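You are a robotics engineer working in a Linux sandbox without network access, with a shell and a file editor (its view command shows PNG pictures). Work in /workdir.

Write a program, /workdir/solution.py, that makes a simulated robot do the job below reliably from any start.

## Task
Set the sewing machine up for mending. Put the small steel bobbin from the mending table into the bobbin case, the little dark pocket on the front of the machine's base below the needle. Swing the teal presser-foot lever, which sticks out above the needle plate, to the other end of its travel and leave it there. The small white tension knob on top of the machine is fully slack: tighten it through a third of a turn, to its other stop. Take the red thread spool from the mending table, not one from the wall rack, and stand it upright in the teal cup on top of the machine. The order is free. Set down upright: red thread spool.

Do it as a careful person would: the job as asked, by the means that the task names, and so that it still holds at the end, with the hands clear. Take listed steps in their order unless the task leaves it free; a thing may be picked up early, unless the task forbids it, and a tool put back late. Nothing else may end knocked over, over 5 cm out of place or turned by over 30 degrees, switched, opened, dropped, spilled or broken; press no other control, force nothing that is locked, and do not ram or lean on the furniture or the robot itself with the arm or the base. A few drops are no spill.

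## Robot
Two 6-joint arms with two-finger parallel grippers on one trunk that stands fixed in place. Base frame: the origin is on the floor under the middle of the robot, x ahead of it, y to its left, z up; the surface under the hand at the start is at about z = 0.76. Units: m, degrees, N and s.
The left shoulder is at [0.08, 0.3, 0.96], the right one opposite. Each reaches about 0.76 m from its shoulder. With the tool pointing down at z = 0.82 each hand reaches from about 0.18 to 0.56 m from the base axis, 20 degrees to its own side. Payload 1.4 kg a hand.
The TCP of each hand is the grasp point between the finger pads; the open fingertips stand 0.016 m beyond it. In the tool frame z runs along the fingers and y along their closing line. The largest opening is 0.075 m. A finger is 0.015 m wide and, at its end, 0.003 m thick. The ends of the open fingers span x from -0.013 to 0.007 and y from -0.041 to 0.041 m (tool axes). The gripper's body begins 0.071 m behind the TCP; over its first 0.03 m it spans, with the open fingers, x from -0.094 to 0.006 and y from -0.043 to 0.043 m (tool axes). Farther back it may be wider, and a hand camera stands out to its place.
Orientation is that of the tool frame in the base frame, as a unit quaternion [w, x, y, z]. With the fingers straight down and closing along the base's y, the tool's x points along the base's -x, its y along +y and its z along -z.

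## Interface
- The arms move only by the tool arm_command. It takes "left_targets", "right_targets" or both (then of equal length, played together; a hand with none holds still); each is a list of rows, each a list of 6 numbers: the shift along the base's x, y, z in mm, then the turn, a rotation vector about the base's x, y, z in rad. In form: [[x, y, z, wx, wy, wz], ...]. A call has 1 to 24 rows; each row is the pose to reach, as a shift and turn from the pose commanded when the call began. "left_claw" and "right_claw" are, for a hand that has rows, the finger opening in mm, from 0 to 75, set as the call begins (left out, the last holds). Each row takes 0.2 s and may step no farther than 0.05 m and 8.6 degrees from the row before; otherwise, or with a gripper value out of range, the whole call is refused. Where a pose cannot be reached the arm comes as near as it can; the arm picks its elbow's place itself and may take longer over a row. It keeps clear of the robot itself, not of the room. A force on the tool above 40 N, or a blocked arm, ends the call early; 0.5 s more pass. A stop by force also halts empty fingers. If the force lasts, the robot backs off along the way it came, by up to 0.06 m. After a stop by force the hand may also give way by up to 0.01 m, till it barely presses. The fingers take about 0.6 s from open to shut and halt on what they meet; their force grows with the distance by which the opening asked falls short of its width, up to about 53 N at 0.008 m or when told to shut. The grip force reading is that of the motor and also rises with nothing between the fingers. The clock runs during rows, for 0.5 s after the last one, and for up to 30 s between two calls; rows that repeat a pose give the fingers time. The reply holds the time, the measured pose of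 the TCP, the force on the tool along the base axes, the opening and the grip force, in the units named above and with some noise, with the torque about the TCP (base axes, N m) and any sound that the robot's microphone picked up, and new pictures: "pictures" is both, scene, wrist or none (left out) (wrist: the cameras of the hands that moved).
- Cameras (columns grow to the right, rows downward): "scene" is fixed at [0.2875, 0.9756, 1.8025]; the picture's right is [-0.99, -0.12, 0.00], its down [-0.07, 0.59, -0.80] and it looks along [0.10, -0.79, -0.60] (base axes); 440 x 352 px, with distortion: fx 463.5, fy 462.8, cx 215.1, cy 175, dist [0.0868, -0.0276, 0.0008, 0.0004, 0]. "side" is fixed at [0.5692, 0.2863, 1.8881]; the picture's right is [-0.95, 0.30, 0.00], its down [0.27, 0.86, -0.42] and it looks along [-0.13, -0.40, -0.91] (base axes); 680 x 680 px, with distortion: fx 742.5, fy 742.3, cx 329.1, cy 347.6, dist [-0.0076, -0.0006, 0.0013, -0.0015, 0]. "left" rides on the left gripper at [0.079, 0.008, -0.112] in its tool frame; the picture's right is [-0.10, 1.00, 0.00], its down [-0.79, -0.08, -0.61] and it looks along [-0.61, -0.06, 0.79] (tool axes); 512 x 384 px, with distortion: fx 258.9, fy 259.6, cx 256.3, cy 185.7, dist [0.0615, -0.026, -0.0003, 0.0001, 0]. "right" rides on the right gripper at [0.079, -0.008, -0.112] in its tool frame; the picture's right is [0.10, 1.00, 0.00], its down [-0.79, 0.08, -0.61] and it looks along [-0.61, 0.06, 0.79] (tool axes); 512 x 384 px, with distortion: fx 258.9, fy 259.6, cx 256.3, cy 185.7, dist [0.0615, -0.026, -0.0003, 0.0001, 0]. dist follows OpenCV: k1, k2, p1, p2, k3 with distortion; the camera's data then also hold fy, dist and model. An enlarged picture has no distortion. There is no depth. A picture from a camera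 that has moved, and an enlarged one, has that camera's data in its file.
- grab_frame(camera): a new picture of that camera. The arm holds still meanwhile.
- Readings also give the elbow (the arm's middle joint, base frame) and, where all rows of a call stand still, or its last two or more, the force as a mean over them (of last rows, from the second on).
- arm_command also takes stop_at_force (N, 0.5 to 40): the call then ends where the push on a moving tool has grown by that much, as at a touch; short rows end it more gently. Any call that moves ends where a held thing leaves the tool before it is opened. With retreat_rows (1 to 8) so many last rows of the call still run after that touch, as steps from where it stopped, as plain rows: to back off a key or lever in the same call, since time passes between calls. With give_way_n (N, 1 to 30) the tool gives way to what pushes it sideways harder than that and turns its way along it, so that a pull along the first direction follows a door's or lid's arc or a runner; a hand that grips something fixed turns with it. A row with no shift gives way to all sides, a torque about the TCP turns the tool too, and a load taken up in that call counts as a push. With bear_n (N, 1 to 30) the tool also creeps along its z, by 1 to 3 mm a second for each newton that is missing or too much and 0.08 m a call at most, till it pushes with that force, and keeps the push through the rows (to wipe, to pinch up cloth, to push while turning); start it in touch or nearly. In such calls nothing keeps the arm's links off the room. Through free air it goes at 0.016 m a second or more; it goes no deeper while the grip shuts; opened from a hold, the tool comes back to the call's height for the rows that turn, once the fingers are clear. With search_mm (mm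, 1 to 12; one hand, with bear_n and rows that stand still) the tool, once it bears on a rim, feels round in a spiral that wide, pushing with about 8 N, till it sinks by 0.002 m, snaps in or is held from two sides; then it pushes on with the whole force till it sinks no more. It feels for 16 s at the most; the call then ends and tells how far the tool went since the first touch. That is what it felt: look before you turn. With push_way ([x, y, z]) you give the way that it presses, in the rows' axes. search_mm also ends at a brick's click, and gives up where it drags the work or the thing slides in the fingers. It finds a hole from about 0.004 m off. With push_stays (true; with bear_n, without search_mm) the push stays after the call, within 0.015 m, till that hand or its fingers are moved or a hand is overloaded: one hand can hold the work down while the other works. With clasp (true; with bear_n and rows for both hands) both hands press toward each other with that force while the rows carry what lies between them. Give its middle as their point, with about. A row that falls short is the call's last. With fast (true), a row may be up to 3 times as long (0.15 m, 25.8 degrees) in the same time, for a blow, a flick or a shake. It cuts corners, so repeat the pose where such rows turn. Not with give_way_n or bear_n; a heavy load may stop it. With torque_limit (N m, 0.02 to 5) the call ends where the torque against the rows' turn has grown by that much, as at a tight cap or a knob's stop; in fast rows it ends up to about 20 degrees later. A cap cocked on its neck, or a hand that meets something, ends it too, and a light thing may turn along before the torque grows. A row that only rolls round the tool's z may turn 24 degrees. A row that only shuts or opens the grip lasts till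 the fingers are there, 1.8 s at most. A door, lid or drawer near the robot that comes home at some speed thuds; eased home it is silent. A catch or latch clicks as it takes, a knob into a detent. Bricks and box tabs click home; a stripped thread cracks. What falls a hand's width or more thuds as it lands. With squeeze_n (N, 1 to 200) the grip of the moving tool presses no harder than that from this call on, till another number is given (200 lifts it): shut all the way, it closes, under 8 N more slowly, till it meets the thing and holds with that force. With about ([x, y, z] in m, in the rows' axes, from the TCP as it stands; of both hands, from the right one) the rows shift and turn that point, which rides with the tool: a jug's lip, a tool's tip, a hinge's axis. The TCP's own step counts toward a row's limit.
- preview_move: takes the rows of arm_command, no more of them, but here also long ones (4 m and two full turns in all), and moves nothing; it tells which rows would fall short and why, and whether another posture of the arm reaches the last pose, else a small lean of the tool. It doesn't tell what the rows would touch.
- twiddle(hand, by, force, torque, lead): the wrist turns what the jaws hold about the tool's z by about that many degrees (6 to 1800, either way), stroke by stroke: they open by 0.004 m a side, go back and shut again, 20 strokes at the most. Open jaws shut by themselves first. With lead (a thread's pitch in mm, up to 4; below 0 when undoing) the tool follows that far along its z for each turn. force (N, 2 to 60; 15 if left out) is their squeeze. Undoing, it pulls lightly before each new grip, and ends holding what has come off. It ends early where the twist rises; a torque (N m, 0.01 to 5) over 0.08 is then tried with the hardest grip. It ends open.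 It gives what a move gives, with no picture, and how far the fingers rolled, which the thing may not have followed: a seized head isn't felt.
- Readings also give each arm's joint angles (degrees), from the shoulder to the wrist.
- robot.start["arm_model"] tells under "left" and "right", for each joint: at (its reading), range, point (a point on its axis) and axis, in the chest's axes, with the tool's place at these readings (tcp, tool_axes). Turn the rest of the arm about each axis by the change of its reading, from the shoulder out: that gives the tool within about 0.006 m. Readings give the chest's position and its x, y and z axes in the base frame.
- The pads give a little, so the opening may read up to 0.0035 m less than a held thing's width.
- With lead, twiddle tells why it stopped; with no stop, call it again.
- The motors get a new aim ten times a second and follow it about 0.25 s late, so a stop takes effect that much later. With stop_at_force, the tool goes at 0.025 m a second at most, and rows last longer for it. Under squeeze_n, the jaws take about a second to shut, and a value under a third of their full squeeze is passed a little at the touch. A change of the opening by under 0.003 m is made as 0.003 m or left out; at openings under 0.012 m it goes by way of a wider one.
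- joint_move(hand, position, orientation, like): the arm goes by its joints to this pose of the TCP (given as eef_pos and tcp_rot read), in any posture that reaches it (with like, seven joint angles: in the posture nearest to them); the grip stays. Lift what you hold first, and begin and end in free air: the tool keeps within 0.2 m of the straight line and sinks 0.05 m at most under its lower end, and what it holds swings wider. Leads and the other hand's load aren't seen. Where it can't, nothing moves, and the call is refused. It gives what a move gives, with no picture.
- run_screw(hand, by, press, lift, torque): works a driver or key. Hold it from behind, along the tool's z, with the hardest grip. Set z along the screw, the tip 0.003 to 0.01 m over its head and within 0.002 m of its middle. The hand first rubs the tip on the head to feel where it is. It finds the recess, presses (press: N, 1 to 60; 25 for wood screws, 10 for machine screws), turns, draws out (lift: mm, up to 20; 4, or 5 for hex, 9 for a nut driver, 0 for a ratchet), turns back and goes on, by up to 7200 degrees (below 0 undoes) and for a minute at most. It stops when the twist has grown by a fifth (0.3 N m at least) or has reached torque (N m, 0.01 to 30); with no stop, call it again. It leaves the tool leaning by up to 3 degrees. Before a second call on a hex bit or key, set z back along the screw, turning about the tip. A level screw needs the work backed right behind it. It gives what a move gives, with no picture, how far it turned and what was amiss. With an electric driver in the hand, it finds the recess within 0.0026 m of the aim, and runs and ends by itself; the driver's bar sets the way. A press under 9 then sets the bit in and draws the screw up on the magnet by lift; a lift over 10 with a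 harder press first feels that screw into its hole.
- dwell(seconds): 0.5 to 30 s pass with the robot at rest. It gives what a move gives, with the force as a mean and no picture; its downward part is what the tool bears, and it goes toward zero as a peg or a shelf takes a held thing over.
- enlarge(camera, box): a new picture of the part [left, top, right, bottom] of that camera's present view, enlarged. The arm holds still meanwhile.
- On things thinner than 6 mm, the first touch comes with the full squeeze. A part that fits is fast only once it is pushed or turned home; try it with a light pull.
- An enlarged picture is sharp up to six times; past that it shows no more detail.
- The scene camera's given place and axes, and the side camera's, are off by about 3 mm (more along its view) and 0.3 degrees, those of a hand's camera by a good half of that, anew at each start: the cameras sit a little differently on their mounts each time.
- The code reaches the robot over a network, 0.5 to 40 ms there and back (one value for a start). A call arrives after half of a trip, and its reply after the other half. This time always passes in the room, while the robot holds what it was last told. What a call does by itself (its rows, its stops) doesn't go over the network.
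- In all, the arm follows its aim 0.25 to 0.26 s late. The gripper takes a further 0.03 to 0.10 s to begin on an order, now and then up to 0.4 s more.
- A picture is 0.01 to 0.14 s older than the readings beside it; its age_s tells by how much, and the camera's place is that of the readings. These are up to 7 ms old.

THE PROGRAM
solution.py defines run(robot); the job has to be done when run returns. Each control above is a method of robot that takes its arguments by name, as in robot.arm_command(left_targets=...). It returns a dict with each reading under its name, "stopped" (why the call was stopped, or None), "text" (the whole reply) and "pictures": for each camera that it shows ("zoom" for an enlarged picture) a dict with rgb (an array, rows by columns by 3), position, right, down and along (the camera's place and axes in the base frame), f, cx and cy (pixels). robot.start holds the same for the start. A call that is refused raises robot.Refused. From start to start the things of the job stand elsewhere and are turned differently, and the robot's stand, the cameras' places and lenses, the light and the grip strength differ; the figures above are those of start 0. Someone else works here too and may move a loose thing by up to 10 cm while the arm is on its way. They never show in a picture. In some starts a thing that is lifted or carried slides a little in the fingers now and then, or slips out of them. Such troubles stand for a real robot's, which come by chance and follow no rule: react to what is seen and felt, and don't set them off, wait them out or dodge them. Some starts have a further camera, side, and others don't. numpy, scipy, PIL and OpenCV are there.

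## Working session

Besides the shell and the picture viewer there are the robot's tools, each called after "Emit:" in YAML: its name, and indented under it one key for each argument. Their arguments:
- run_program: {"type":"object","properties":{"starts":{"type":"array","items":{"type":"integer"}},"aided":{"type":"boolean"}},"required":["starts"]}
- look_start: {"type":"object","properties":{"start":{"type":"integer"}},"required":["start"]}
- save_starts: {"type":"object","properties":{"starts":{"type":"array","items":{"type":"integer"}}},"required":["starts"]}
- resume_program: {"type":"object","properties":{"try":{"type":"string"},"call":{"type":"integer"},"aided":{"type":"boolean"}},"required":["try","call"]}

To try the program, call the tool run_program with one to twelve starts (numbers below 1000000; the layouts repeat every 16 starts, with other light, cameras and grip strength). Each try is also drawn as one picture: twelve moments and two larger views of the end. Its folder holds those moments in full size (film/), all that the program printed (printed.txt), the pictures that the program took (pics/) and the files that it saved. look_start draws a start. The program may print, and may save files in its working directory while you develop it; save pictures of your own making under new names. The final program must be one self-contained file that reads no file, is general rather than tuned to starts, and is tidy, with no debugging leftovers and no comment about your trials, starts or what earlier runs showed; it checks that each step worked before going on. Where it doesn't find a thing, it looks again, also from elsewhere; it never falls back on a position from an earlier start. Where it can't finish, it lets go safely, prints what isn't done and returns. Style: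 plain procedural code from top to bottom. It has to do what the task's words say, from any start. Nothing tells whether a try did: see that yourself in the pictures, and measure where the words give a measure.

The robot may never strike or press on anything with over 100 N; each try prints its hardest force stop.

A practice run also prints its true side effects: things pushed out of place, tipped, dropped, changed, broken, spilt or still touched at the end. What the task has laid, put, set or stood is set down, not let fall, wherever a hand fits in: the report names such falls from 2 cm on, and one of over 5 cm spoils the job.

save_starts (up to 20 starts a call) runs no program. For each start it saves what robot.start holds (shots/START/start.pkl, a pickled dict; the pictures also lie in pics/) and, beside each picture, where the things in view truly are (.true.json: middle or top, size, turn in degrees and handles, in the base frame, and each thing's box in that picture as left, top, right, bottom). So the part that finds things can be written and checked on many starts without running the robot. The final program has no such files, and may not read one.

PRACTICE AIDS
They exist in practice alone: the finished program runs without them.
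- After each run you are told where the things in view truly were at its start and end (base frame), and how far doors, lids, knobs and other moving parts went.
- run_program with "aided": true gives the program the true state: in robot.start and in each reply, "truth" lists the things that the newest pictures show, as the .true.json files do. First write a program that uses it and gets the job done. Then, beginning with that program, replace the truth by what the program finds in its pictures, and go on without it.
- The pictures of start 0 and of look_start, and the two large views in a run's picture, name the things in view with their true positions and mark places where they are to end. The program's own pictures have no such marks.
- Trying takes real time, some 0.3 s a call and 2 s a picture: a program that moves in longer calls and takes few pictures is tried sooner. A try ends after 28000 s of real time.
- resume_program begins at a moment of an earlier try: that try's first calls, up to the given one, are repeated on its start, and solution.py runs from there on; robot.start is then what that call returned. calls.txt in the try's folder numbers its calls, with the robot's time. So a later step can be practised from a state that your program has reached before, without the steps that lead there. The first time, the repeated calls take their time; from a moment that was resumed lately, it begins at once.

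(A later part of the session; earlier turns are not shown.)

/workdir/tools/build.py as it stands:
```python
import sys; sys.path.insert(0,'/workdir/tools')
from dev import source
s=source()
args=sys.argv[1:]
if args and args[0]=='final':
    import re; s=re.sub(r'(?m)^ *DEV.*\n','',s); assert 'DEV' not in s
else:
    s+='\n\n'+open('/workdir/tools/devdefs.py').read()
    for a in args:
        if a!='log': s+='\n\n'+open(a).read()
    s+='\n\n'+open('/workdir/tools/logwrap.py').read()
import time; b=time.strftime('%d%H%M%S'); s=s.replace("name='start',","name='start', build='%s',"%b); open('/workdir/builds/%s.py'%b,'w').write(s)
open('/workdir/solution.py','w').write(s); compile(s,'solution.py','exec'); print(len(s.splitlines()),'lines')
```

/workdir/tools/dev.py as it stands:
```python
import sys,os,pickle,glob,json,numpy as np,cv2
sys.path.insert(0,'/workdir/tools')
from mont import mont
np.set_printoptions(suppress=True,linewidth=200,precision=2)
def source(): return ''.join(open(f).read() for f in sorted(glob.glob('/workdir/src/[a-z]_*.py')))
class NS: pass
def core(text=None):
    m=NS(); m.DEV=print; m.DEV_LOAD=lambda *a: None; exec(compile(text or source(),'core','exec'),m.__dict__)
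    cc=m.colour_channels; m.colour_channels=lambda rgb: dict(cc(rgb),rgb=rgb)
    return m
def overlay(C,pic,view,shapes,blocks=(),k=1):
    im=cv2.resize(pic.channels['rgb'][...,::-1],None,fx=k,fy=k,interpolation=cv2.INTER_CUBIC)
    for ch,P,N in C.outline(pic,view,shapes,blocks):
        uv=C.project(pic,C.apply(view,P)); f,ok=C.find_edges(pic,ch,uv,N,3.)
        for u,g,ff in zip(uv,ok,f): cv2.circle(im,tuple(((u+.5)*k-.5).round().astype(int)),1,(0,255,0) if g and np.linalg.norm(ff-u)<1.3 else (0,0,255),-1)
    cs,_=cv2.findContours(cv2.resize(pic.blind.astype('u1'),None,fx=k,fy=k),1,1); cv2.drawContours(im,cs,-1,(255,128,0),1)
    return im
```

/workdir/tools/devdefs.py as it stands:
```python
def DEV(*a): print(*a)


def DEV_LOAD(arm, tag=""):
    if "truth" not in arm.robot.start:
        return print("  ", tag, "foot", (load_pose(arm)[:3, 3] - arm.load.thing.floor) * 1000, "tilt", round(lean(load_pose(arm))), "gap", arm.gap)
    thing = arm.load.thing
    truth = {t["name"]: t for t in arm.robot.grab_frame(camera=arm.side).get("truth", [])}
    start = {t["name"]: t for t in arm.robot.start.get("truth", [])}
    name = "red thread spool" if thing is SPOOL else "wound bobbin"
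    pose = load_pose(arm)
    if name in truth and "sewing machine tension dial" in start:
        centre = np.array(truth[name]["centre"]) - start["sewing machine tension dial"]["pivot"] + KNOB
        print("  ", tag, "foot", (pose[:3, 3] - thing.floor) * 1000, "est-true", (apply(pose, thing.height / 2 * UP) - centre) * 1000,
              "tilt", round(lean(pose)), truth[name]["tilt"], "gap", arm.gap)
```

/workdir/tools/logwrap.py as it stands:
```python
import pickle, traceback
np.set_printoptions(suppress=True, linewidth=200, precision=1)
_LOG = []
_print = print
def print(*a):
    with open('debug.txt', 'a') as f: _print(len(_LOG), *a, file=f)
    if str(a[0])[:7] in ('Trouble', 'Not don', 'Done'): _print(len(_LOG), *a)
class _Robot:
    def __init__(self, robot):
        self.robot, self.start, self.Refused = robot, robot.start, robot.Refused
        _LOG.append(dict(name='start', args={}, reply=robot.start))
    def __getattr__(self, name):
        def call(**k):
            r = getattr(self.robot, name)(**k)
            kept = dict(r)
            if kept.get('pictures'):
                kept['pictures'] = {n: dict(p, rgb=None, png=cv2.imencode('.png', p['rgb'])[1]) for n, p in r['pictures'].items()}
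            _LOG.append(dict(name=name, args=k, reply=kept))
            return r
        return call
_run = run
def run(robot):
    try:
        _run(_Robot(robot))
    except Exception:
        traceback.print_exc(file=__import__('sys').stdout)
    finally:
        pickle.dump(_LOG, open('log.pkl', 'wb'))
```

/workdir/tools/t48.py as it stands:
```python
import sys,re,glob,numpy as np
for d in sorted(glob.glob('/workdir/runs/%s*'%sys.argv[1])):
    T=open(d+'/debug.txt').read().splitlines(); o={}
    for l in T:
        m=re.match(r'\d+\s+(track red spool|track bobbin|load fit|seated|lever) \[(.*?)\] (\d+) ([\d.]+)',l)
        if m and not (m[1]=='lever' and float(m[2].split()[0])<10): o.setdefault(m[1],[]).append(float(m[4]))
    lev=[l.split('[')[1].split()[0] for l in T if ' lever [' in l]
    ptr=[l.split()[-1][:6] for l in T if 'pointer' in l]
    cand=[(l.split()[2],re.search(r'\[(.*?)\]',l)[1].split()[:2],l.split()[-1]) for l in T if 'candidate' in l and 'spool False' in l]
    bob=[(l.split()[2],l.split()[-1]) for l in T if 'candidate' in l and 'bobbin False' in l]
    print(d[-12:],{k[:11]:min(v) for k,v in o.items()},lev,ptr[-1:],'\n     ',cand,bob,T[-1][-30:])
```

Emit:
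run_program:
  starts: [308,309,310,311,312,313,314,315]

```text
start 308: the program ran to its end; ended at 256 s after 178 calls; force stops 0; side effects: none; picture: runs/030_start308/film.png
truly, at the start (base frame, m): wound bobbin middle [0.468, -0.094, 0.766], turned -4.0 degrees; sewing machine bobbin case top [0.543, 0.046, 0.792], turned -90.0 degrees; sewing machine foot lever middle [0.589, 0.002, 0.948], turned to 0.0 degrees (shut 0.0, open 35.0); sewing machine tension dial middle [0.658, -0.04, 1.06], turned to 0.0 degrees (shut 0.0, open 120.0); red thread spool middle [0.463, -0.252, 0.787], turned 27.0 degrees; sewing machine spool cup top [0.668, -0.19, 1.052], turned -90.0 degrees; blue thread spool middle [0.448, -0.35, 0.787], turned 0.0 degrees; white thread spool middle [0.458, -0.39, 0.787], turned 0.0 degrees; denim patch middle [0.447, 0.243, 0.761], its own corners [[0.488, 0.166, 0.761], [0.513, 0.292, 0.761], [0.408, 0.319, 0.761], [0.384, 0.193, 0.761]], 100% lying open; sewing machine power switch middle [0.556, -0.25, 0.796], turned to -0.0 degrees (shut 0.0, open 20.0); sewing machine stitch dial middle [0.581, -0.225, 0.9], turned to 0.0 degrees (shut 0.0, open 120.0); bobbin winder spindle middle [0.6, -0.48, 0.8], turned to -0.0 degrees (shut 0.0, open 360.0); sewing machine hand wheel middle [0.658, -0.302, 1.0], turned to -0.0 degrees (shut 0.0, open 360.0); bobbin winder button middle [0.56, -0.52, 0.797], slid to -0.0 (shut 0.0, open 0.003); bobbin winder middle [0.588, -0.52, 0.788], turned -90.0 degrees; sewing machine middle [0.633, -0.1, 0.916], turned -90.0 degrees
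truly, at the end (base frame, m): wound bobbin middle [0.544, 0.048, 0.8], turned 56.0 degrees; sewing machine bobbin case top [0.543, 0.046, 0.792], turned -90.0 degrees; sewing machine foot lever middle [0.6, 0.002, 0.914], turned to 35.0 degrees (shut 0.0, open 35.0); sewing machine tension dial middle [0.658, -0.04, 1.06], turned to 120.0 degrees (shut 0.0, open 120.0); red thread spool middle [0.67, -0.188, 1.081], turned 38.0 degrees; sewing machine spool cup top [0.668, -0.19, 1.052], turned -90.0 degrees; blue thread spool middle [0.448, -0.35, 0.787], turned 0.0 degrees; white thread spool middle [0.458, -0.39, 0.787], turned 0.0 degrees; denim patch middle [0.447, 0.243, 0.761], its own corners [[0.488, 0.166, 0.761], [0.513, 0.292, 0.761], [0.408, 0.319, 0.761], [0.384, 0.193, 0.761]], 100% lying open; sewing machine stitch dial middle [0.581, -0.225, 0.9], turned to 0.0 degrees (shut 0.0, open 120.0); sewing machine power switch middle [0.556, -0.25, 0.796], turned to -0.0 degrees (shut 0.0, open 20.0); sewing machine hand wheel middle [0.658, -0.302, 1.0], turned to -0.0 degrees (shut 0.0, open 360.0); bobbin winder button middle [0.56, -0.52, 0.797], slid to -0.0 (shut 0.0, open 0.003); bobbin winder spindle middle [0.6, -0.48, 0.8], turned to -0.0 degrees (shut 0.0, open 360.0); sewing machine start button middle [0.604, 0.048, 0.94], slid to -0.0 (shut 0.0, open 0.003); sewing machine middle [0.633, -0.1, 0.916], turned -90.0 degrees
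truly, parts that move: sewing machine foot lever turns from 0 (shut) to 35 (open) degrees: 0 at the start, 0 to 35 on the way, 35 at the end; sewing machine tension dial turns from 0 (shut) to 120 (open) degrees: 0 at the start, 0 to 120 on the way, 120 at the end; sewing machine power switch turns from 0 (shut) to 20 (open) degrees: -0 at the start, -0 to -0 on the way, -0 at the end; sewing machine stitch dial turns from 0 (shut) to 120 (open) degrees: 0 at the start, 0 to 0 on the way, 0 at the end; bobbin winder spindle turns from 0 (shut) to 360 (open) degrees: -0 at the start, -0 to -0 on the way, -0 at the end; sewing machine hand wheel turns from 0 (shut) to 360 (open) degrees: -0 at the start, -0 to -0 on the way, -0 at the end; bobbin winder button slides from 0 (shut) to 3 (open) mm: -0 at the start, -0 to -0 on the way, -0 at the end; sewing machine start button slides from 0 (shut) to 3 (open) mm: -0 at the start, -0 to -0 on the way, -0 at the end
1 Trouble-free note: {'left': 'warm', 'right': 'warm', 'scene': 'bright', 'side': 'blur'}

start 309: the program ran to its end; ended at 252 s after 179 calls; force stops 0; side effects: none; picture: runs/030_start309/film.png
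truly, at the start (base frame, m): wound bobbin middle [0.367, 0.032, 0.766], turned -172.0 degrees; sewing machine bobbin case top [0.493, 0.096, 0.792], turned -90.0 degrees; sewing machine foot lever middle [0.539, 0.052, 0.948], turned to 0.0 degrees (shut 0.0, open 35.0); sewing machine tension dial middle [0.608, 0.01, 1.06], turned to 0.0 degrees (shut 0.0, open 120.0); red thread spool middle [0.295, -0.113, 0.787], turned -155.0 degrees; sewing machine spool cup top [0.618, -0.14, 1.052], turned -90.0 degrees; blue thread spool middle [0.398, -0.3, 0.787], turned 0.0 degrees; white thread spool middle [0.408, -0.34, 0.787], turned 0.0 degrees; denim patch middle [0.397, 0.293, 0.761], its own corners [[0.438, 0.216, 0.761], [0.463, 0.342, 0.761], [0.358, 0.369, 0.761], [0.334, 0.243, 0.761]], 100% lying open; sewing machine power switch middle [0.506, -0.2, 0.796], turned to -0.0 degrees (shut 0.0, open 20.0); sewing machine stitch dial middle [0.531, -0.175, 0.9], turned to 0.0 degrees (shut 0.0, open 120.0); bobbin winder spindle middle [0.55, -0.43, 0.8], turned to -0.0 degrees (shut 0.0, open 360.0); bobbin winder button middle [0.51, -0.47, 0.797], slid to -0.0 (shut 0.0, open 0.003); sewing machine hand wheel middle [0.608, -0.252, 1.0], turned to -0.0 degrees (shut 0.0, open 360.0); bobbin winder middle [0.538, -0.47, 0.788], turned -90.0 degrees; sewing machine middle [0.583, -0.05, 0.916], turned -90.0 degrees
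truly, at the end (base frame, m): wound bobbin middle [0.493, 0.095, 0.8], turned -127.0 degrees; sewing machine bobbin case top [0.493, 0.096, 0.792], turned -90.0 degrees; sewing machine foot lever middle [0.55, 0.052, 0.914], turned to 35.0 degrees (shut 0.0, open 35.0); sewing machine tension dial middle [0.608, 0.01, 1.06], turned to 120.0 degrees (shut 0.0, open 120.0); red thread spool middle [0.619, -0.141, 1.081], turned 149.0 degrees; sewing machine spool cup top [0.618, -0.14, 1.052], turned -90.0 degrees; blue thread spool middle [0.398, -0.3, 0.787], turned 0.0 degrees; white thread spool middle [0.408, -0.34, 0.787], turned 0.0 degrees; sewing machine stitch dial middle [0.531, -0.175, 0.9], turned to 0.0 degrees (shut 0.0, open 120.0); sewing machine hand wheel middle [0.608, -0.252, 1.0], turned to 0.0 degrees (shut 0.0, open 360.0); sewing machine power switch middle [0.506, -0.2, 0.796], turned to -0.0 degrees (shut 0.0, open 20.0); denim patch middle [0.397, 0.293, 0.761], its own corners [[0.438, 0.216, 0.761], [0.463, 0.342, 0.761], [0.358, 0.369, 0.761], [0.334, 0.243, 0.761]], 100% lying open; bobbin winder button middle [0.51, -0.47, 0.797], slid to -0.0 (shut 0.0, open 0.003); bobbin winder spindle middle [0.55, -0.43, 0.8], turned to -0.0 degrees (shut 0.0, open 360.0); bobbin winder middle [0.538, -0.47, 0.788], turned -90.0 degrees; sewing machine middle [0.583, -0.05, 0.916], turned -90.0 degrees
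truly, parts that move: sewing machine foot lever turns from 0 (shut) to 35 (open) degrees: 0 at the start, 0 to 35 on the way, 35 at the end; sewing machine tension dial turns from 0 (shut) to 120 (open) degrees: 0 at the start, 0 to 120 on the way, 120 at the end; sewing machine power switch turns from 0 (shut) to 20 (open) degrees: -0 at the start, -0 to -0 on the way, -0 at the end; sewing machine stitch dial turns from 0 (shut) to 120 (open) degrees: 0 at the start, 0 to 0 on the way, 0 at the end; bobbin winder spindle turns from 0 (shut) to 360 (open) degrees: -0 at the start, -0 to -0 on the way, -0 at the end; bobbin winder button slides from 0 (shut) to 3 (open) mm: -0 at the start, -0 to -0 on the way, -0 at the end; sewing machine hand wheel turns from 0 (shut) to 360 (open) degrees: -0 at the start, -0 to -0 on the way, 0 at the end; sewing machine start button slides from 0 (shut) to 3 (open) mm: -0 at the start, -0 to -0 on the way, -0 at the end
1 Trouble-free note: {'left': 'noise', 'right': 'dark', 'scene': 'warm', 'side': 'bright'}

start 310: the program ran to its end; ended at 273 s after 192 calls; force stops 0; side effects: none; picture: runs/030_start310/film.png
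truly, at the start (base frame, m): wound bobbin middle [0.472, 0.004, 0.766], turned 135.0 degrees; sewing machine bobbin case top [0.543, 0.096, 0.792], turned -90.0 degrees; sewing machine foot lever middle [0.589, 0.052, 0.948], turned to 0.0 degrees (shut 0.0, open 35.0); sewing machine tension dial middle [0.658, 0.01, 1.06], turned to 0.0 degrees (shut 0.0, open 120.0); red thread spool middle [0.447, -0.111, 0.787], turned 175.0 degrees; sewing machine spool cup top [0.668, -0.14, 1.052], turned -90.0 degrees; blue thread spool middle [0.448, -0.3, 0.787], turned 0.0 degrees; white thread spool middle [0.458, -0.34, 0.787], turned 0.0 degrees; denim patch middle [0.447, 0.293, 0.761], its own corners [[0.488, 0.216, 0.761], [0.513, 0.342, 0.761], [0.408, 0.369, 0.761], [0.384, 0.243, 0.761]], 100% lying open; sewing machine power switch middle [0.556, -0.2, 0.796], turned to -0.0 degrees (shut 0.0, open 20.0); sewing machine stitch dial middle [0.581, -0.175, 0.9], turned to 0.0 degrees (shut 0.0, open 120.0); bobbin winder button middle [0.56, -0.47, 0.797], slid to -0.0 (shut 0.0, open 0.003); bobbin winder spindle middle [0.6, -0.43, 0.8], turned to -0.0 degrees (shut 0.0, open 360.0); bobbin winder middle [0.588, -0.47, 0.788], turned -90.0 degrees; sewing machine hand wheel middle [0.658, -0.252, 1.0], turned to -0.0 degrees (shut 0.0, open 360.0); sewing machine start button middle [0.604, 0.098, 0.94], slid to -0.0 (shut 0.0, open 0.003)
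truly, at the end (base frame, m): wound bobbin middle [0.542, 0.098, 0.8], turned 176.0 degrees; sewing machine bobbin case top [0.543, 0.096, 0.792], turned -90.0 degrees; sewing machine foot lever middle [0.6, 0.052, 0.914], turned to 35.0 degrees (shut 0.0, open 35.0); sewing machine tension dial middle [0.658, 0.01, 1.06], turned to 120.0 degrees (shut 0.0, open 120.0); red thread spool middle [0.671, -0.14, 1.081], turned 164.0 degrees; sewing machine spool cup top [0.668, -0.14, 1.052], turned -90.0 degrees; blue thread spool middle [0.448, -0.3, 0.787], turned 0.0 degrees; white thread spool middle [0.458, -0.34, 0.787], turned 0.0 degrees; denim patch middle [0.447, 0.293, 0.761], its own corners [[0.488, 0.216, 0.761], [0.513, 0.342, 0.761], [0.408, 0.369, 0.761], [0.384, 0.243, 0.761]], 100% lying open; sewing machine stitch dial middle [0.581, -0.175, 0.9], turned to 0.0 degrees (shut 0.0, open 120.0); sewing machine power switch middle [0.556, -0.2, 0.796], turned to -0.0 degrees (shut 0.0, open 20.0); sewing machine hand wheel middle [0.658, -0.252, 1.0], turned to -0.0 degrees (shut 0.0, open 360.0); bobbin winder button middle [0.56, -0.47, 0.797], slid to -0.0 (shut 0.0, open 0.003); sewing machine start button middle [0.604, 0.098, 0.94], slid to -0.0 (shut 0.0, open 0.003); bobbin winder spindle middle [0.6, -0.43, 0.8], turned to -0.0 degrees (shut 0.0, open 360.0); bobbin winder middle [0.588, -0.47, 0.788], turned -90.0 degrees
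truly, parts that move: sewing machine foot lever turns from 0 (shut) to 35 (open) degrees: 0 at the start, 0 to 35 on the way, 35 at the end; sewing machine tension dial turns from 0 (shut) to 120 (open) degrees: 0 at the start, 0 to 120 on the way, 120 at the end; sewing machine power switch turns from 0 (shut) to 20 (open) degrees: -0 at the start, -0 to -0 on the way, -0 at the end; sewing machine stitch dial turns from 0 (shut) to 120 (open) degrees: 0 at the start, 0 to 0 on the way, 0 at the end; bobbin winder button slides from 0 (shut) to 3 (open) mm: -0 at the start, -0 to -0 on the way, -0 at the end; bobbin winder spindle turns from 0 (shut) to 360 (open) degrees: -0 at the start, -0 to -0 on the way, -0 at the end; sewing machine hand wheel turns from 0 (shut) to 360 (open) degrees: -0 at the start, -0 to -0 on the way, -0 at the end; sewing machine start button slides from 0 (shut) to 3 (open) mm: -0 at the start, -0 to -0 on the way, -0 at the end
1 Trouble-free note: {'left': 'bright', 'right': 'blur', 'scene': 'dark', 'side': 'warm'}

start 311: the program ran to its end; ended at 261 s after 179 calls; force stops 0; side effects: none; picture: runs/030_start311/film.png
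truly, at the start (base frame, m): wound bobbin middle [0.362, 0.004, 0.766], turned 137.0 degrees; sewing machine bobbin case top [0.493, 0.096, 0.792], turned -90.0 degrees; sewing machine foot lever middle [0.539, 0.052, 0.948], turned to 0.0 degrees (shut 0.0, open 35.0); sewing machine tension dial middle [0.608, 0.01, 1.06], turned to 0.0 degrees (shut 0.0, open 120.0); red thread spool middle [0.319, -0.13, 0.787], turned -34.0 degrees; sewing machine spool cup top [0.618, -0.14, 1.052], turned -90.0 degrees; blue thread spool middle [0.398, -0.3, 0.787], turned 0.0 degrees; white thread spool middle [0.408, -0.34, 0.787], turned 0.0 degrees; denim patch middle [0.397, 0.293, 0.761], its own corners [[0.438, 0.216, 0.761], [0.463, 0.342, 0.761], [0.358, 0.369, 0.761], [0.334, 0.243, 0.761]], 100% lying open; sewing machine power switch middle [0.506, -0.2, 0.796], turned to -0.0 degrees (shut 0.0, open 20.0); sewing machine stitch dial middle [0.531, -0.175, 0.9], turned to 0.0 degrees (shut 0.0, open 120.0); bobbin winder button middle [0.51, -0.47, 0.797], slid to -0.0 (shut 0.0, open 0.003); sewing machine hand wheel middle [0.608, -0.252, 1.0], turned to -0.0 degrees (shut 0.0, open 360.0); bobbin winder middle [0.538, -0.47, 0.788], turned -90.0 degrees; sewing machine middle [0.583, -0.05, 0.916], turned -90.0 degrees; sewing machine start button middle [0.554, 0.098, 0.94], slid to -0.0 (shut 0.0, open 0.003)
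truly, at the end (base frame, m): wound bobbin middle [0.491, 0.097, 0.8], turned 175.0 degrees; sewing machine bobbin case top [0.493, 0.096, 0.792], turned -90.0 degrees; sewing machine foot lever middle [0.55, 0.052, 0.914], turned to 35.0 degrees (shut 0.0, open 35.0); sewing machine tension dial middle [0.608, 0.01, 1.06], turned to 120.0 degrees (shut 0.0, open 120.0); red thread spool middle [0.618, -0.14, 1.081], turned -82.0 degrees; sewing machine spool cup top [0.618, -0.14, 1.052], turned -90.0 degrees; blue thread spool middle [0.398, -0.3, 0.787], turned 0.0 degrees; white thread spool middle [0.408, -0.34, 0.787], turned 0.0 degrees; sewing machine stitch dial middle [0.531, -0.175, 0.9], turned to 0.0 degrees (shut 0.0, open 120.0); sewing machine hand wheel middle [0.608, -0.252, 1.0], turned to -0.0 degrees (shut 0.0, open 360.0); sewing machine power switch middle [0.506, -0.2, 0.796], turned to -0.0 degrees (shut 0.0, open 20.0); denim patch middle [0.397, 0.293, 0.761], its own corners [[0.438, 0.216, 0.761], [0.463, 0.342, 0.761], [0.358, 0.369, 0.761], [0.334, 0.243, 0.761]], 100% lying open; bobbin winder button middle [0.51, -0.47, 0.797], slid to -0.0 (shut 0.0, open 0.003); bobbin winder spindle middle [0.55, -0.43, 0.8], turned to -0.0 degrees (shut 0.0, open 360.0); bobbin winder middle [0.538, -0.47, 0.788], turned -90.0 degrees; sewing machine middle [0.583, -0.05, 0.916], turned -90.0 degrees
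truly, parts that move: sewing machine foot lever turns from 0 (shut) to 35 (open) degrees: 0 at the start, 0 to 35 on the way, 35 at the end; sewing machine tension dial turns from 0 (shut) to 120 (open) degrees: 0 at the start, 0 to 120 on the way, 120 at the end; sewing machine power switch turns from 0 (shut) to 20 (open) degrees: -0 at the start, -0 to -0 on the way, -0 at the end; sewing machine stitch dial turns from 0 (shut) to 120 (open) degrees: 0 at the start, 0 to 0 on the way, 0 at the end; bobbin winder button slides from 0 (shut) to 3 (open) mm: -0 at the start, -0 to -0 on the way, -0 at the end; sewing machine hand wheel turns from 0 (shut) to 360 (open) degrees: -0 at the start, -0 to -0 on the way, -0 at the end; sewing machine start button slides from 0 (shut) to 3 (open) mm: -0 at the start, -0 to -0 on the way, -0 at the end; sewing machine needle bar slides from 0 (shut) to 24 (open) mm: -0 at the start, -0 to -0 on the way, -0 at the end
1 Trouble-free note: {'left': 'dark', 'right': 'noise', 'scene': 'dark', 'side': 'dark'}

start 312: the program ran to its end; ended at 256 s after 182 calls; force stops 0; side effects: none; picture: runs/030_start312/film.png
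truly, at the start (base frame, m): wound bobbin middle [0.395, -0.038, 0.766], turned -174.0 degrees; sewing machine bobbin case top [0.493, 0.096, 0.792], turned -90.0 degrees; sewing machine foot lever middle [0.539, 0.052, 0.948], turned to 0.0 degrees (shut 0.0, open 35.0); sewing machine tension dial middle [0.608, 0.01, 1.06], turned to 0.0 degrees (shut 0.0, open 120.0); red thread spool middle [0.431, -0.202, 0.787], turned 71.0 degrees; sewing machine spool cup top [0.618, -0.14, 1.052], turned -90.0 degrees; blue thread spool middle [0.398, -0.3, 0.787], turned 0.0 degrees; white thread spool middle [0.408, -0.34, 0.787], turned 0.0 degrees; denim patch middle [0.397, 0.293, 0.761], its own corners [[0.438, 0.216, 0.761], [0.463, 0.342, 0.761], [0.358, 0.369, 0.761], [0.334, 0.243, 0.761]], 100% lying open; sewing machine power switch middle [0.506, -0.2, 0.796], turned to -0.0 degrees (shut 0.0, open 20.0); sewing machine stitch dial middle [0.531, -0.175, 0.9], turned to 0.0 degrees (shut 0.0, open 120.0); bobbin winder button middle [0.51, -0.47, 0.797], slid to -0.0 (shut 0.0, open 0.003); sewing machine hand wheel middle [0.608, -0.252, 1.0], turned to -0.0 degrees (shut 0.0, open 360.0); bobbin winder middle [0.538, -0.47, 0.788], turned -90.0 degrees; sewing machine middle [0.583, -0.05, 0.916], turned -90.0 degrees; sewing machine start button middle [0.554, 0.098, 0.94], slid to -0.0 (shut 0.0, open 0.003)
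truly, at the end (base frame, m): wound bobbin middle [0.492, 0.096, 0.8], turned -127.0 degrees; sewing machine bobbin case top [0.493, 0.096, 0.792], turned -90.0 degrees; sewing machine foot lever middle [0.55, 0.052, 0.914], turned to 35.0 degrees (shut 0.0, open 35.0); sewing machine tension dial middle [0.608, 0.01, 1.06], turned to 120.0 degrees (shut 0.0, open 120.0); red thread spool middle [0.62, -0.142, 1.081], turned 84.0 degrees; sewing machine spool cup top [0.618, -0.14, 1.052], turned -90.0 degrees; blue thread spool middle [0.398, -0.3, 0.787], turned 0.0 degrees; white thread spool middle [0.408, -0.34, 0.787], turned 0.0 degrees; sewing machine stitch dial middle [0.531, -0.175, 0.9], turned to 0.0 degrees (shut 0.0, open 120.0); sewing machine hand wheel middle [0.608, -0.252, 1.0], turned to -0.0 degrees (shut 0.0, open 360.0); denim patch middle [0.397, 0.293, 0.761], its own corners [[0.438, 0.216, 0.761], [0.463, 0.342, 0.761], [0.358, 0.369, 0.761], [0.334, 0.243, 0.761]], 100% lying open; sewing machine power switch middle [0.506, -0.2, 0.796], turned to -0.0 degrees (shut 0.0, open 20.0); bobbin winder button middle [0.51, -0.47, 0.797], slid to -0.0 (shut 0.0, open 0.003); bobbin winder spindle middle [0.55, -0.43, 0.8], turned to -0.0 degrees (shut 0.0, open 360.0); bobbin winder middle [0.538, -0.47, 0.788], turned -90.0 degrees; sewing machine middle [0.583, -0.05, 0.916], turned -90.0 degrees
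truly, parts that move: sewing machine foot lever turns from 0 (shut) to 35 (open) degrees: 0 at the start, 0 to 35 on the way, 35 at the end; sewing machine tension dial turns from 0 (shut) to 120 (open) degrees: 0 at the start, 0 to 120 on the way, 120 at the end; sewing machine power switch turns from 0 (shut) to 20 (open) degrees: -0 at the start, -0 to -0 on the way, -0 at the end; sewing machine stitch dial turns from 0 (shut) to 120 (open) degrees: 0 at the start, 0 to 0 on the way, 0 at the end; bobbin winder button slides from 0 (shut) to 3 (open) mm: -0 at the start, -0 to -0 on the way, -0 at the end; sewing machine hand wheel turns from 0 (shut) to 360 (open) degrees: -0 at the start, -0 to -0 on the way, -0 at the end; sewing machine start button slides from 0 (shut) to 3 (open) mm: -0 at the start, -0 to -0 on the way, -0 at the end; sewing machine presser foot slides from 0 (shut) to 13 (open) mm: 0 at the start, 0 to 13 on the way, 13 at the end
1 Trouble-free note: {'left': 'cool', 'right': 'cool', 'scene': 'blur', 'side': 'warm'}

start 313: the program ran to its end; ended at 238 s after 167 calls; force stops 0; side effects: none; picture: runs/030_start313/film.png
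truly, at the start (base frame, m): wound bobbin middle [0.457, 0.002, 0.766], turned 68.0 degrees; sewing machine bobbin case top [0.543, 0.096, 0.792], turned -90.0 degrees; sewing machine foot lever middle [0.589, 0.052, 0.948], turned to 0.0 degrees (shut 0.0, open 35.0); sewing machine tension dial middle [0.658, 0.01, 1.06], turned to 0.0 degrees (shut 0.0, open 120.0); red thread spool middle [0.453, -0.121, 0.787], turned -126.0 degrees; sewing machine spool cup top [0.668, -0.14, 1.052], turned -90.0 degrees; blue thread spool middle [0.448, -0.3, 0.787], turned 0.0 degrees; white thread spool middle [0.458, -0.34, 0.787], turned 0.0 degrees; denim patch middle [0.447, 0.293, 0.761], its own corners [[0.488, 0.216, 0.761], [0.513, 0.342, 0.761], [0.408, 0.369, 0.761], [0.384, 0.243, 0.761]], 100% lying open; sewing machine power switch middle [0.556, -0.2, 0.796], turned to -0.0 degrees (shut 0.0, open 20.0); sewing machine stitch dial middle [0.581, -0.175, 0.9], turned to 0.0 degrees (shut 0.0, open 120.0); bobbin winder button middle [0.56, -0.47, 0.797], slid to -0.0 (shut 0.0, open 0.003); bobbin winder spindle middle [0.6, -0.43, 0.8], turned to -0.0 degrees (shut 0.0, open 360.0); bobbin winder middle [0.588, -0.47, 0.788], turned -90.0 degrees; sewing machine hand wheel middle [0.658, -0.252, 1.0], turned to -0.0 degrees (shut 0.0, open 360.0); sewing machine start button middle [0.604, 0.098, 0.94], slid to -0.0 (shut 0.0, open 0.003)
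truly, at the end (base frame, m): wound bobbin middle [0.541, 0.098, 0.8], turned 113.0 degrees; sewing machine bobbin case top [0.543, 0.096, 0.792], turned -90.0 degrees; sewing machine foot lever middle [0.6, 0.052, 0.914], turned to 35.0 degrees (shut 0.0, open 35.0); sewing machine tension dial middle [0.658, 0.01, 1.06], turned to 120.0 degrees (shut 0.0, open 120.0); red thread spool middle [0.669, -0.142, 1.081], turned -137.0 degrees; sewing machine spool cup top [0.668, -0.14, 1.052], turned -90.0 degrees; blue thread spool middle [0.448, -0.3, 0.787], turned 0.0 degrees; white thread spool middle [0.458, -0.34, 0.787], turned 0.0 degrees; denim patch middle [0.447, 0.293, 0.761], its own corners [[0.488, 0.216, 0.761], [0.513, 0.342, 0.761], [0.408, 0.369, 0.761], [0.384, 0.243, 0.761]], 100% lying open; sewing machine stitch dial middle [0.581, -0.175, 0.9], turned to 0.0 degrees (shut 0.0, open 120.0); sewing machine power switch middle [0.556, -0.2, 0.796], turned to -0.0 degrees (shut 0.0, open 20.0); sewing machine hand wheel middle [0.658, -0.252, 1.0], turned to -0.0 degrees (shut 0.0, open 360.0); bobbin winder button middle [0.56, -0.47, 0.797], slid to -0.0 (shut 0.0, open 0.003); sewing machine start button middle [0.604, 0.098, 0.94], slid to -0.0 (shut 0.0, open 0.003); bobbin winder spindle middle [0.6, -0.43, 0.8], turned to -0.0 degrees (shut 0.0, open 360.0); bobbin winder middle [0.588, -0.47, 0.788], turned -90.0 degrees
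truly, parts that move: sewing machine foot lever turns from 0 (shut) to 35 (open) degrees: 0 at the start, 0 to 35 on the way, 35 at the end; sewing machine tension dial turns from 0 (shut) to 120 (open) degrees: 0 at the start, 0 to 120 on the way, 120 at the end; sewing machine power switch turns from 0 (shut) to 20 (open) degrees: -0 at the start, -0 to -0 on the way, -0 at the end; sewing machine stitch dial turns from 0 (shut) to 120 (open) degrees: 0 at the start, 0 to 0 on the way, 0 at the end; bobbin winder button slides from 0 (shut) to 3 (open) mm: -0 at the start, -0 to -0 on the way, -0 at the end; bobbin winder spindle turns from 0 (shut) to 360 (open) degrees: -0 at the start, -0 to -0 on the way, -0 at the end; sewing machine hand wheel turns from 0 (shut) to 360 (open) degrees: -0 at the start, -0 to -0 on the way, -0 at the end; sewing machine start button slides from 0 (shut) to 3 (open) mm: -0 at the start, -0 to -0 on the way, -0 at the end
1 Trouble-free note: {'left': 'noise', 'right': 'bright', 'scene': 'warm', 'side': 'dark'}

start 314: the program ran to its end; ended at 240 s after 171 calls; force stops 0; side effects: none; picture: runs/030_start314/film.png
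truly, at the start (base frame, m): wound bobbin middle [0.477, 0.0, 0.766], turned -108.0 degrees; sewing machine bobbin case top [0.543, 0.046, 0.792], turned -90.0 degrees; sewing machine foot lever middle [0.589, 0.002, 0.948], turned to 0.0 degrees (shut 0.0, open 35.0); sewing machine tension dial middle [0.658, -0.04, 1.06], turned to 0.0 degrees (shut 0.0, open 120.0); red thread spool middle [0.449, -0.145, 0.787], turned 145.0 degrees; sewing machine spool cup top [0.668, -0.19, 1.052], turned -90.0 degrees; blue thread spool middle [0.448, -0.35, 0.787], turned 0.0 degrees; denim patch middle [0.447, 0.243, 0.761], its own corners [[0.488, 0.166, 0.761], [0.513, 0.292, 0.761], [0.408, 0.319, 0.761], [0.384, 0.193, 0.761]], 100% lying open; white thread spool middle [0.458, -0.39, 0.787], turned 0.0 degrees; sewing machine power switch middle [0.556, -0.25, 0.796], turned to -0.0 degrees (shut 0.0, open 20.0); sewing machine stitch dial middle [0.581, -0.225, 0.9], turned to 0.0 degrees (shut 0.0, open 120.0); bobbin winder spindle middle [0.6, -0.48, 0.8], turned to -0.0 degrees (shut 0.0, open 360.0); sewing machine hand wheel middle [0.658, -0.302, 1.0], turned to -0.0 degrees (shut 0.0, open 360.0); bobbin winder button middle [0.56, -0.52, 0.797], slid to -0.0 (shut 0.0, open 0.003); sewing machine middle [0.633, -0.1, 0.916], turned -90.0 degrees; bobbin winder middle [0.588, -0.52, 0.788], turned -90.0 degrees
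truly, at the end (base frame, m): wound bobbin middle [0.542, 0.046, 0.8], turned -63.0 degrees; sewing machine bobbin case top [0.543, 0.046, 0.792], turned -90.0 degrees; sewing machine foot lever middle [0.6, 0.002, 0.914], turned to 35.0 degrees (shut 0.0, open 35.0); sewing machine tension dial middle [0.658, -0.04, 1.06], turned to 120.0 degrees (shut 0.0, open 120.0); red thread spool middle [0.67, -0.189, 1.081], turned 128.0 degrees; sewing machine spool cup top [0.668, -0.19, 1.052], turned -90.0 degrees; blue thread spool middle [0.448, -0.35, 0.787], turned 0.0 degrees; white thread spool middle [0.458, -0.39, 0.787], turned 0.0 degrees; denim patch middle [0.447, 0.243, 0.761], its own corners [[0.488, 0.166, 0.761], [0.513, 0.292, 0.761], [0.408, 0.319, 0.761], [0.384, 0.193, 0.761]], 100% lying open; sewing machine stitch dial middle [0.581, -0.225, 0.9], turned to 0.0 degrees (shut 0.0, open 120.0); sewing machine power switch middle [0.556, -0.25, 0.796], turned to -0.0 degrees (shut 0.0, open 20.0); sewing machine hand wheel middle [0.658, -0.302, 1.0], turned to -0.0 degrees (shut 0.0, open 360.0); bobbin winder button middle [0.56, -0.52, 0.797], slid to -0.0 (shut 0.0, open 0.003); sewing machine start button middle [0.604, 0.048, 0.94], slid to -0.0 (shut 0.0, open 0.003); bobbin winder spindle middle [0.6, -0.48, 0.8], turned to -0.0 degrees (shut 0.0, open 360.0); sewing machine middle [0.633, -0.1, 0.916], turned -90.0 degrees
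truly, parts that move: sewing machine foot lever turns from 0 (shut) to 35 (open) degrees: 0 at the start, 0 to 35 on the way, 35 at the end; sewing machine tension dial turns from 0 (shut) to 120 (open) degrees: 0 at the start, 0 to 120 on the way, 120 at the end; sewing machine power switch turns from 0 (shut) to 20 (open) degrees: -0 at the start, -0 to -0 on the way, -0 at the end; sewing machine stitch dial turns from 0 (shut) to 120 (open) degrees: 0 at the start, 0 to 0 on the way, 0 at the end; bobbin winder spindle turns from 0 (shut) to 360 (open) degrees: -0 at the start, -0 to -0 on the way, -0 at the end; sewing machine hand wheel turns from 0 (shut) to 360 (open) degrees: -0 at the start, -0 to -0 on the way, -0 at the end; bobbin winder button slides from 0 (shut) to 3 (open) mm: -0 at the start, -0 to -0 on the way, -0 at the end; sewing machine start button slides from 0 (shut) to 3 (open) mm: -0 at the start, -0 to -0 on the way, -0 at the end
1 Trouble-free note: {'left': 'blur', 'right': 'bright', 'scene': 'blur', 'side': 'warm'}

start 315: the program ran to its end; ended at 244 s after 173 calls; force stops 0; side effects: none; picture: runs/030_start315/film.png
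truly, at the start (base frame, m): wound bobbin middle [0.361, 0.163, 0.766], turned 36.0 degrees; sewing machine bobbin case top [0.493, 0.146, 0.792], turned -90.0 degrees; sewing machine foot lever middle [0.539, 0.102, 0.948], turned to 0.0 degrees (shut 0.0, open 35.0); sewing machine tension dial middle [0.608, 0.06, 1.06], turned to 0.0 degrees (shut 0.0, open 120.0); red thread spool middle [0.309, -0.129, 0.787], turned 71.0 degrees; sewing machine spool cup top [0.618, -0.09, 1.052], turned -90.0 degrees; white thread spool middle [0.408, -0.29, 0.787], turned 0.0 degrees; blue thread spool middle [0.398, -0.25, 0.787], turned 0.0 degrees; denim patch middle [0.397, 0.343, 0.761], its own corners [[0.438, 0.266, 0.761], [0.463, 0.392, 0.761], [0.358, 0.419, 0.761], [0.334, 0.293, 0.761]], 100% lying open; bobbin winder button middle [0.51, -0.42, 0.797], slid to -0.0 (shut 0.0, open 0.003); bobbin winder spindle middle [0.55, -0.38, 0.8], turned to -0.0 degrees (shut 0.0, open 360.0); sewing machine power switch middle [0.506, -0.15, 0.796], turned to -0.0 degrees (shut 0.0, open 20.0); bobbin winder middle [0.538, -0.42, 0.788], turned -90.0 degrees; sewing machine stitch dial middle [0.531, -0.125, 0.9], turned to 0.0 degrees (shut 0.0, open 120.0); sewing machine hand wheel middle [0.608, -0.202, 1.0], turned to -0.0 degrees (shut 0.0, open 360.0); sewing machine middle [0.583, 0.0, 0.916], turned -90.0 degrees
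truly, at the end (base frame, m): wound bobbin middle [0.492, 0.148, 0.8], turned 80.0 degrees; sewing machine bobbin case top [0.493, 0.146, 0.792], turned -90.0 degrees; sewing machine foot lever middle [0.55, 0.102, 0.914], turned to 35.0 degrees (shut 0.0, open 35.0); sewing machine tension dial middle [0.608, 0.06, 1.06], turned to 120.0 degrees (shut 0.0, open 120.0); red thread spool middle [0.618, -0.089, 1.081], turned 35.0 degrees; sewing machine spool cup top [0.618, -0.09, 1.052], turned -90.0 degrees; white thread spool middle [0.408, -0.29, 0.787], turned 0.0 degrees; blue thread spool middle [0.398, -0.25, 0.787], turned 0.0 degrees; sewing machine stitch dial middle [0.531, -0.125, 0.9], turned to 0.0 degrees (shut 0.0, open 120.0); denim patch middle [0.397, 0.343, 0.761], its own corners [[0.438, 0.266, 0.761], [0.463, 0.392, 0.761], [0.358, 0.419, 0.761], [0.334, 0.293, 0.761]], 100% lying open; bobbin winder button middle [0.51, -0.42, 0.797], slid to -0.0 (shut 0.0, open 0.003); sewing machine hand wheel middle [0.608, -0.202, 1.0], turned to 0.0 degrees (shut 0.0, open 360.0); bobbin winder spindle middle [0.55, -0.38, 0.8], turned to -0.0 degrees (shut 0.0, open 360.0); sewing machine power switch middle [0.506, -0.15, 0.796], turned to -0.0 degrees (shut 0.0, open 20.0); bobbin winder middle [0.538, -0.42, 0.788], turned -90.0 degrees; sewing machine start button middle [0.554, 0.148, 0.94], slid to -0.0 (shut 0.0, open 0.003)
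truly, parts that move: sewing machine foot lever turns from 0 (shut) to 35 (open) degrees: 0 at the start, 0 to 35 on the way, 35 at the end; sewing machine tension dial turns from 0 (shut) to 120 (open) degrees: 0 at the start, 0 to 120 on the way, 120 at the end; bobbin winder button slides from 0 (shut) to 3 (open) mm: -0 at the start, -0 to -0 on the way, -0 at the end; bobbin winder spindle turns from 0 (shut) to 360 (open) degrees: -0 at the start, -0 to -0 on the way, -0 at the end; sewing machine power switch turns from 0 (shut) to 20 (open) degrees: -0 at the start, -0 to -0 on the way, -0 at the end; sewing machine stitch dial turns from 0 (shut) to 120 (open) degrees: 0 at the start, 0 to 0 on the way, 0 at the end; sewing machine hand wheel turns from 0 (shut) to 360 (open) degrees: -0 at the start, -0 to -0 on the way, 0 at the end; sewing machine start button slides from 0 (shut) to 3 (open) mm: -0 at the start, -0 to -0 on the way, -0 at the end
1 Trouble-free note: {'left': 'dark', 'right': 'blur', 'scene': 'dark', 'side': 'bright'}
```

```bash
cd /workdir && python3 tools/t48.py 030 | tr -d "'" | cut -c1-260; grep -h "pointer" runs/030*/debug.txt | awk '{print $3}' | sort | uniq -c; python3 tools/build.py final && cp solution.py tmp/final_a.py && grep -n "DEV\|open(\|pickle\|truth\|print(" solution.py; md5sum solution.py
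```

```text
030_start308 {track red s: 0.9, load fit: 0.62, seated: 0.95, lever: 0.93, track bobbi: 0.85} [0.8, 34.4, 34.3] [-59.37] 
      [(right, [-184., -151.4], 0.98)] [(left, 0.7), (scene, 0.3), (scene, 0.12), (scene, 0.23), (scene, 0.16)] 9 Done: the machine is set up.
030_start309 {track red s: 0.96, load fit: 0.83, seated: 0.94, lever: 0.91, track bobbi: 0.89} [0.7, 34.3, 34.4] [-61.84] 
      [(scene, [-296.2, -64.4], 0.85)] [(left, 0.74), (scene, 0.82)] 0 Done: the machine is set up.
030_start310 {track red s: 0.82, load fit: 0.75, seated: 0.95, lever: 0.91, track bobbi: 0.83} [0.8, 34.5, 34.4] [-59.18] 
      [(right, [-200.1, -61.], 0.94)] [(left, 0.71), (scene, 0.26), (scene, 0.24), (scene, 0.3)] 3 Done: the machine is set up.
030_start311 {track red s: 0.92, load fit: 0.79, seated: 0.93, lever: 0.91, track bobbi: 0.89} [0.6, 34.5, 34.2] [-69.48] 
      [(scene, [-280., -79.5], 0.93)] [(left, 0.77)] 0 Done: the machine is set up.
030_start312 {track red s: 0.91, load fit: 0.77, seated: 0.93, lever: 0.93, track bobbi: 0.89} [0.8, 34.5, 34.3] [-59.11] 
      [(right, [-165.6, -151.4], 0.97)] [(left, 0.68), (scene, 0.18), (scene, 0.29), (scene, 0.25), (left, 0.78), (left, 0.11), (left, 0.15), (left, 0.15)] 3 Done: the machine is set up.
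030_start313 {track red s: 0.85, load fit: 0.83, seated: 0.94, lever: 0.91, track bobbi: 0.86} [0.8, 34.7, 34.4] [-60.64] 
      [(right, [-194.1, -70.7], 0.95)] [(left, 0.74), (scene, 0.81)] 8 Done: the machine is set up.
030_start314 {track red s: 0.83, load fit: 0.76, seated: 0.98, lever: 0.93, track bobbi: 0.81} [0.8, 34.7, 34.8] [-61.70] 
      [(right, [-198.3, -45.2], 0.95)] [(left, 0.7), (scene, 0.81)] 2 Done: the machine is set up.
030_start315 {track red s: 0.89, load fit: 0.89, seated: 0.91, lever: 0.91, track bobbi: 0.87} [0.6, 34.2, 34.] [-66.75] 
      [(scene, [-289.3, -132.7], 0.82)] [(left, 0.82)] 4 Done: the machine is set up.
     17 scene
1338 lines
1305:            print(f"Trouble in withdrawing: {trouble}")
1317:            print(f"Trouble: {trouble}")
1336:        print(f"Trouble: {trouble}")
1338:    print("Not done: " + ", ".join(not_done) if not_done else "Done: the machine is set up.")
90e278be8b42cfa8440e8d76b7a604ca  solution.py
```

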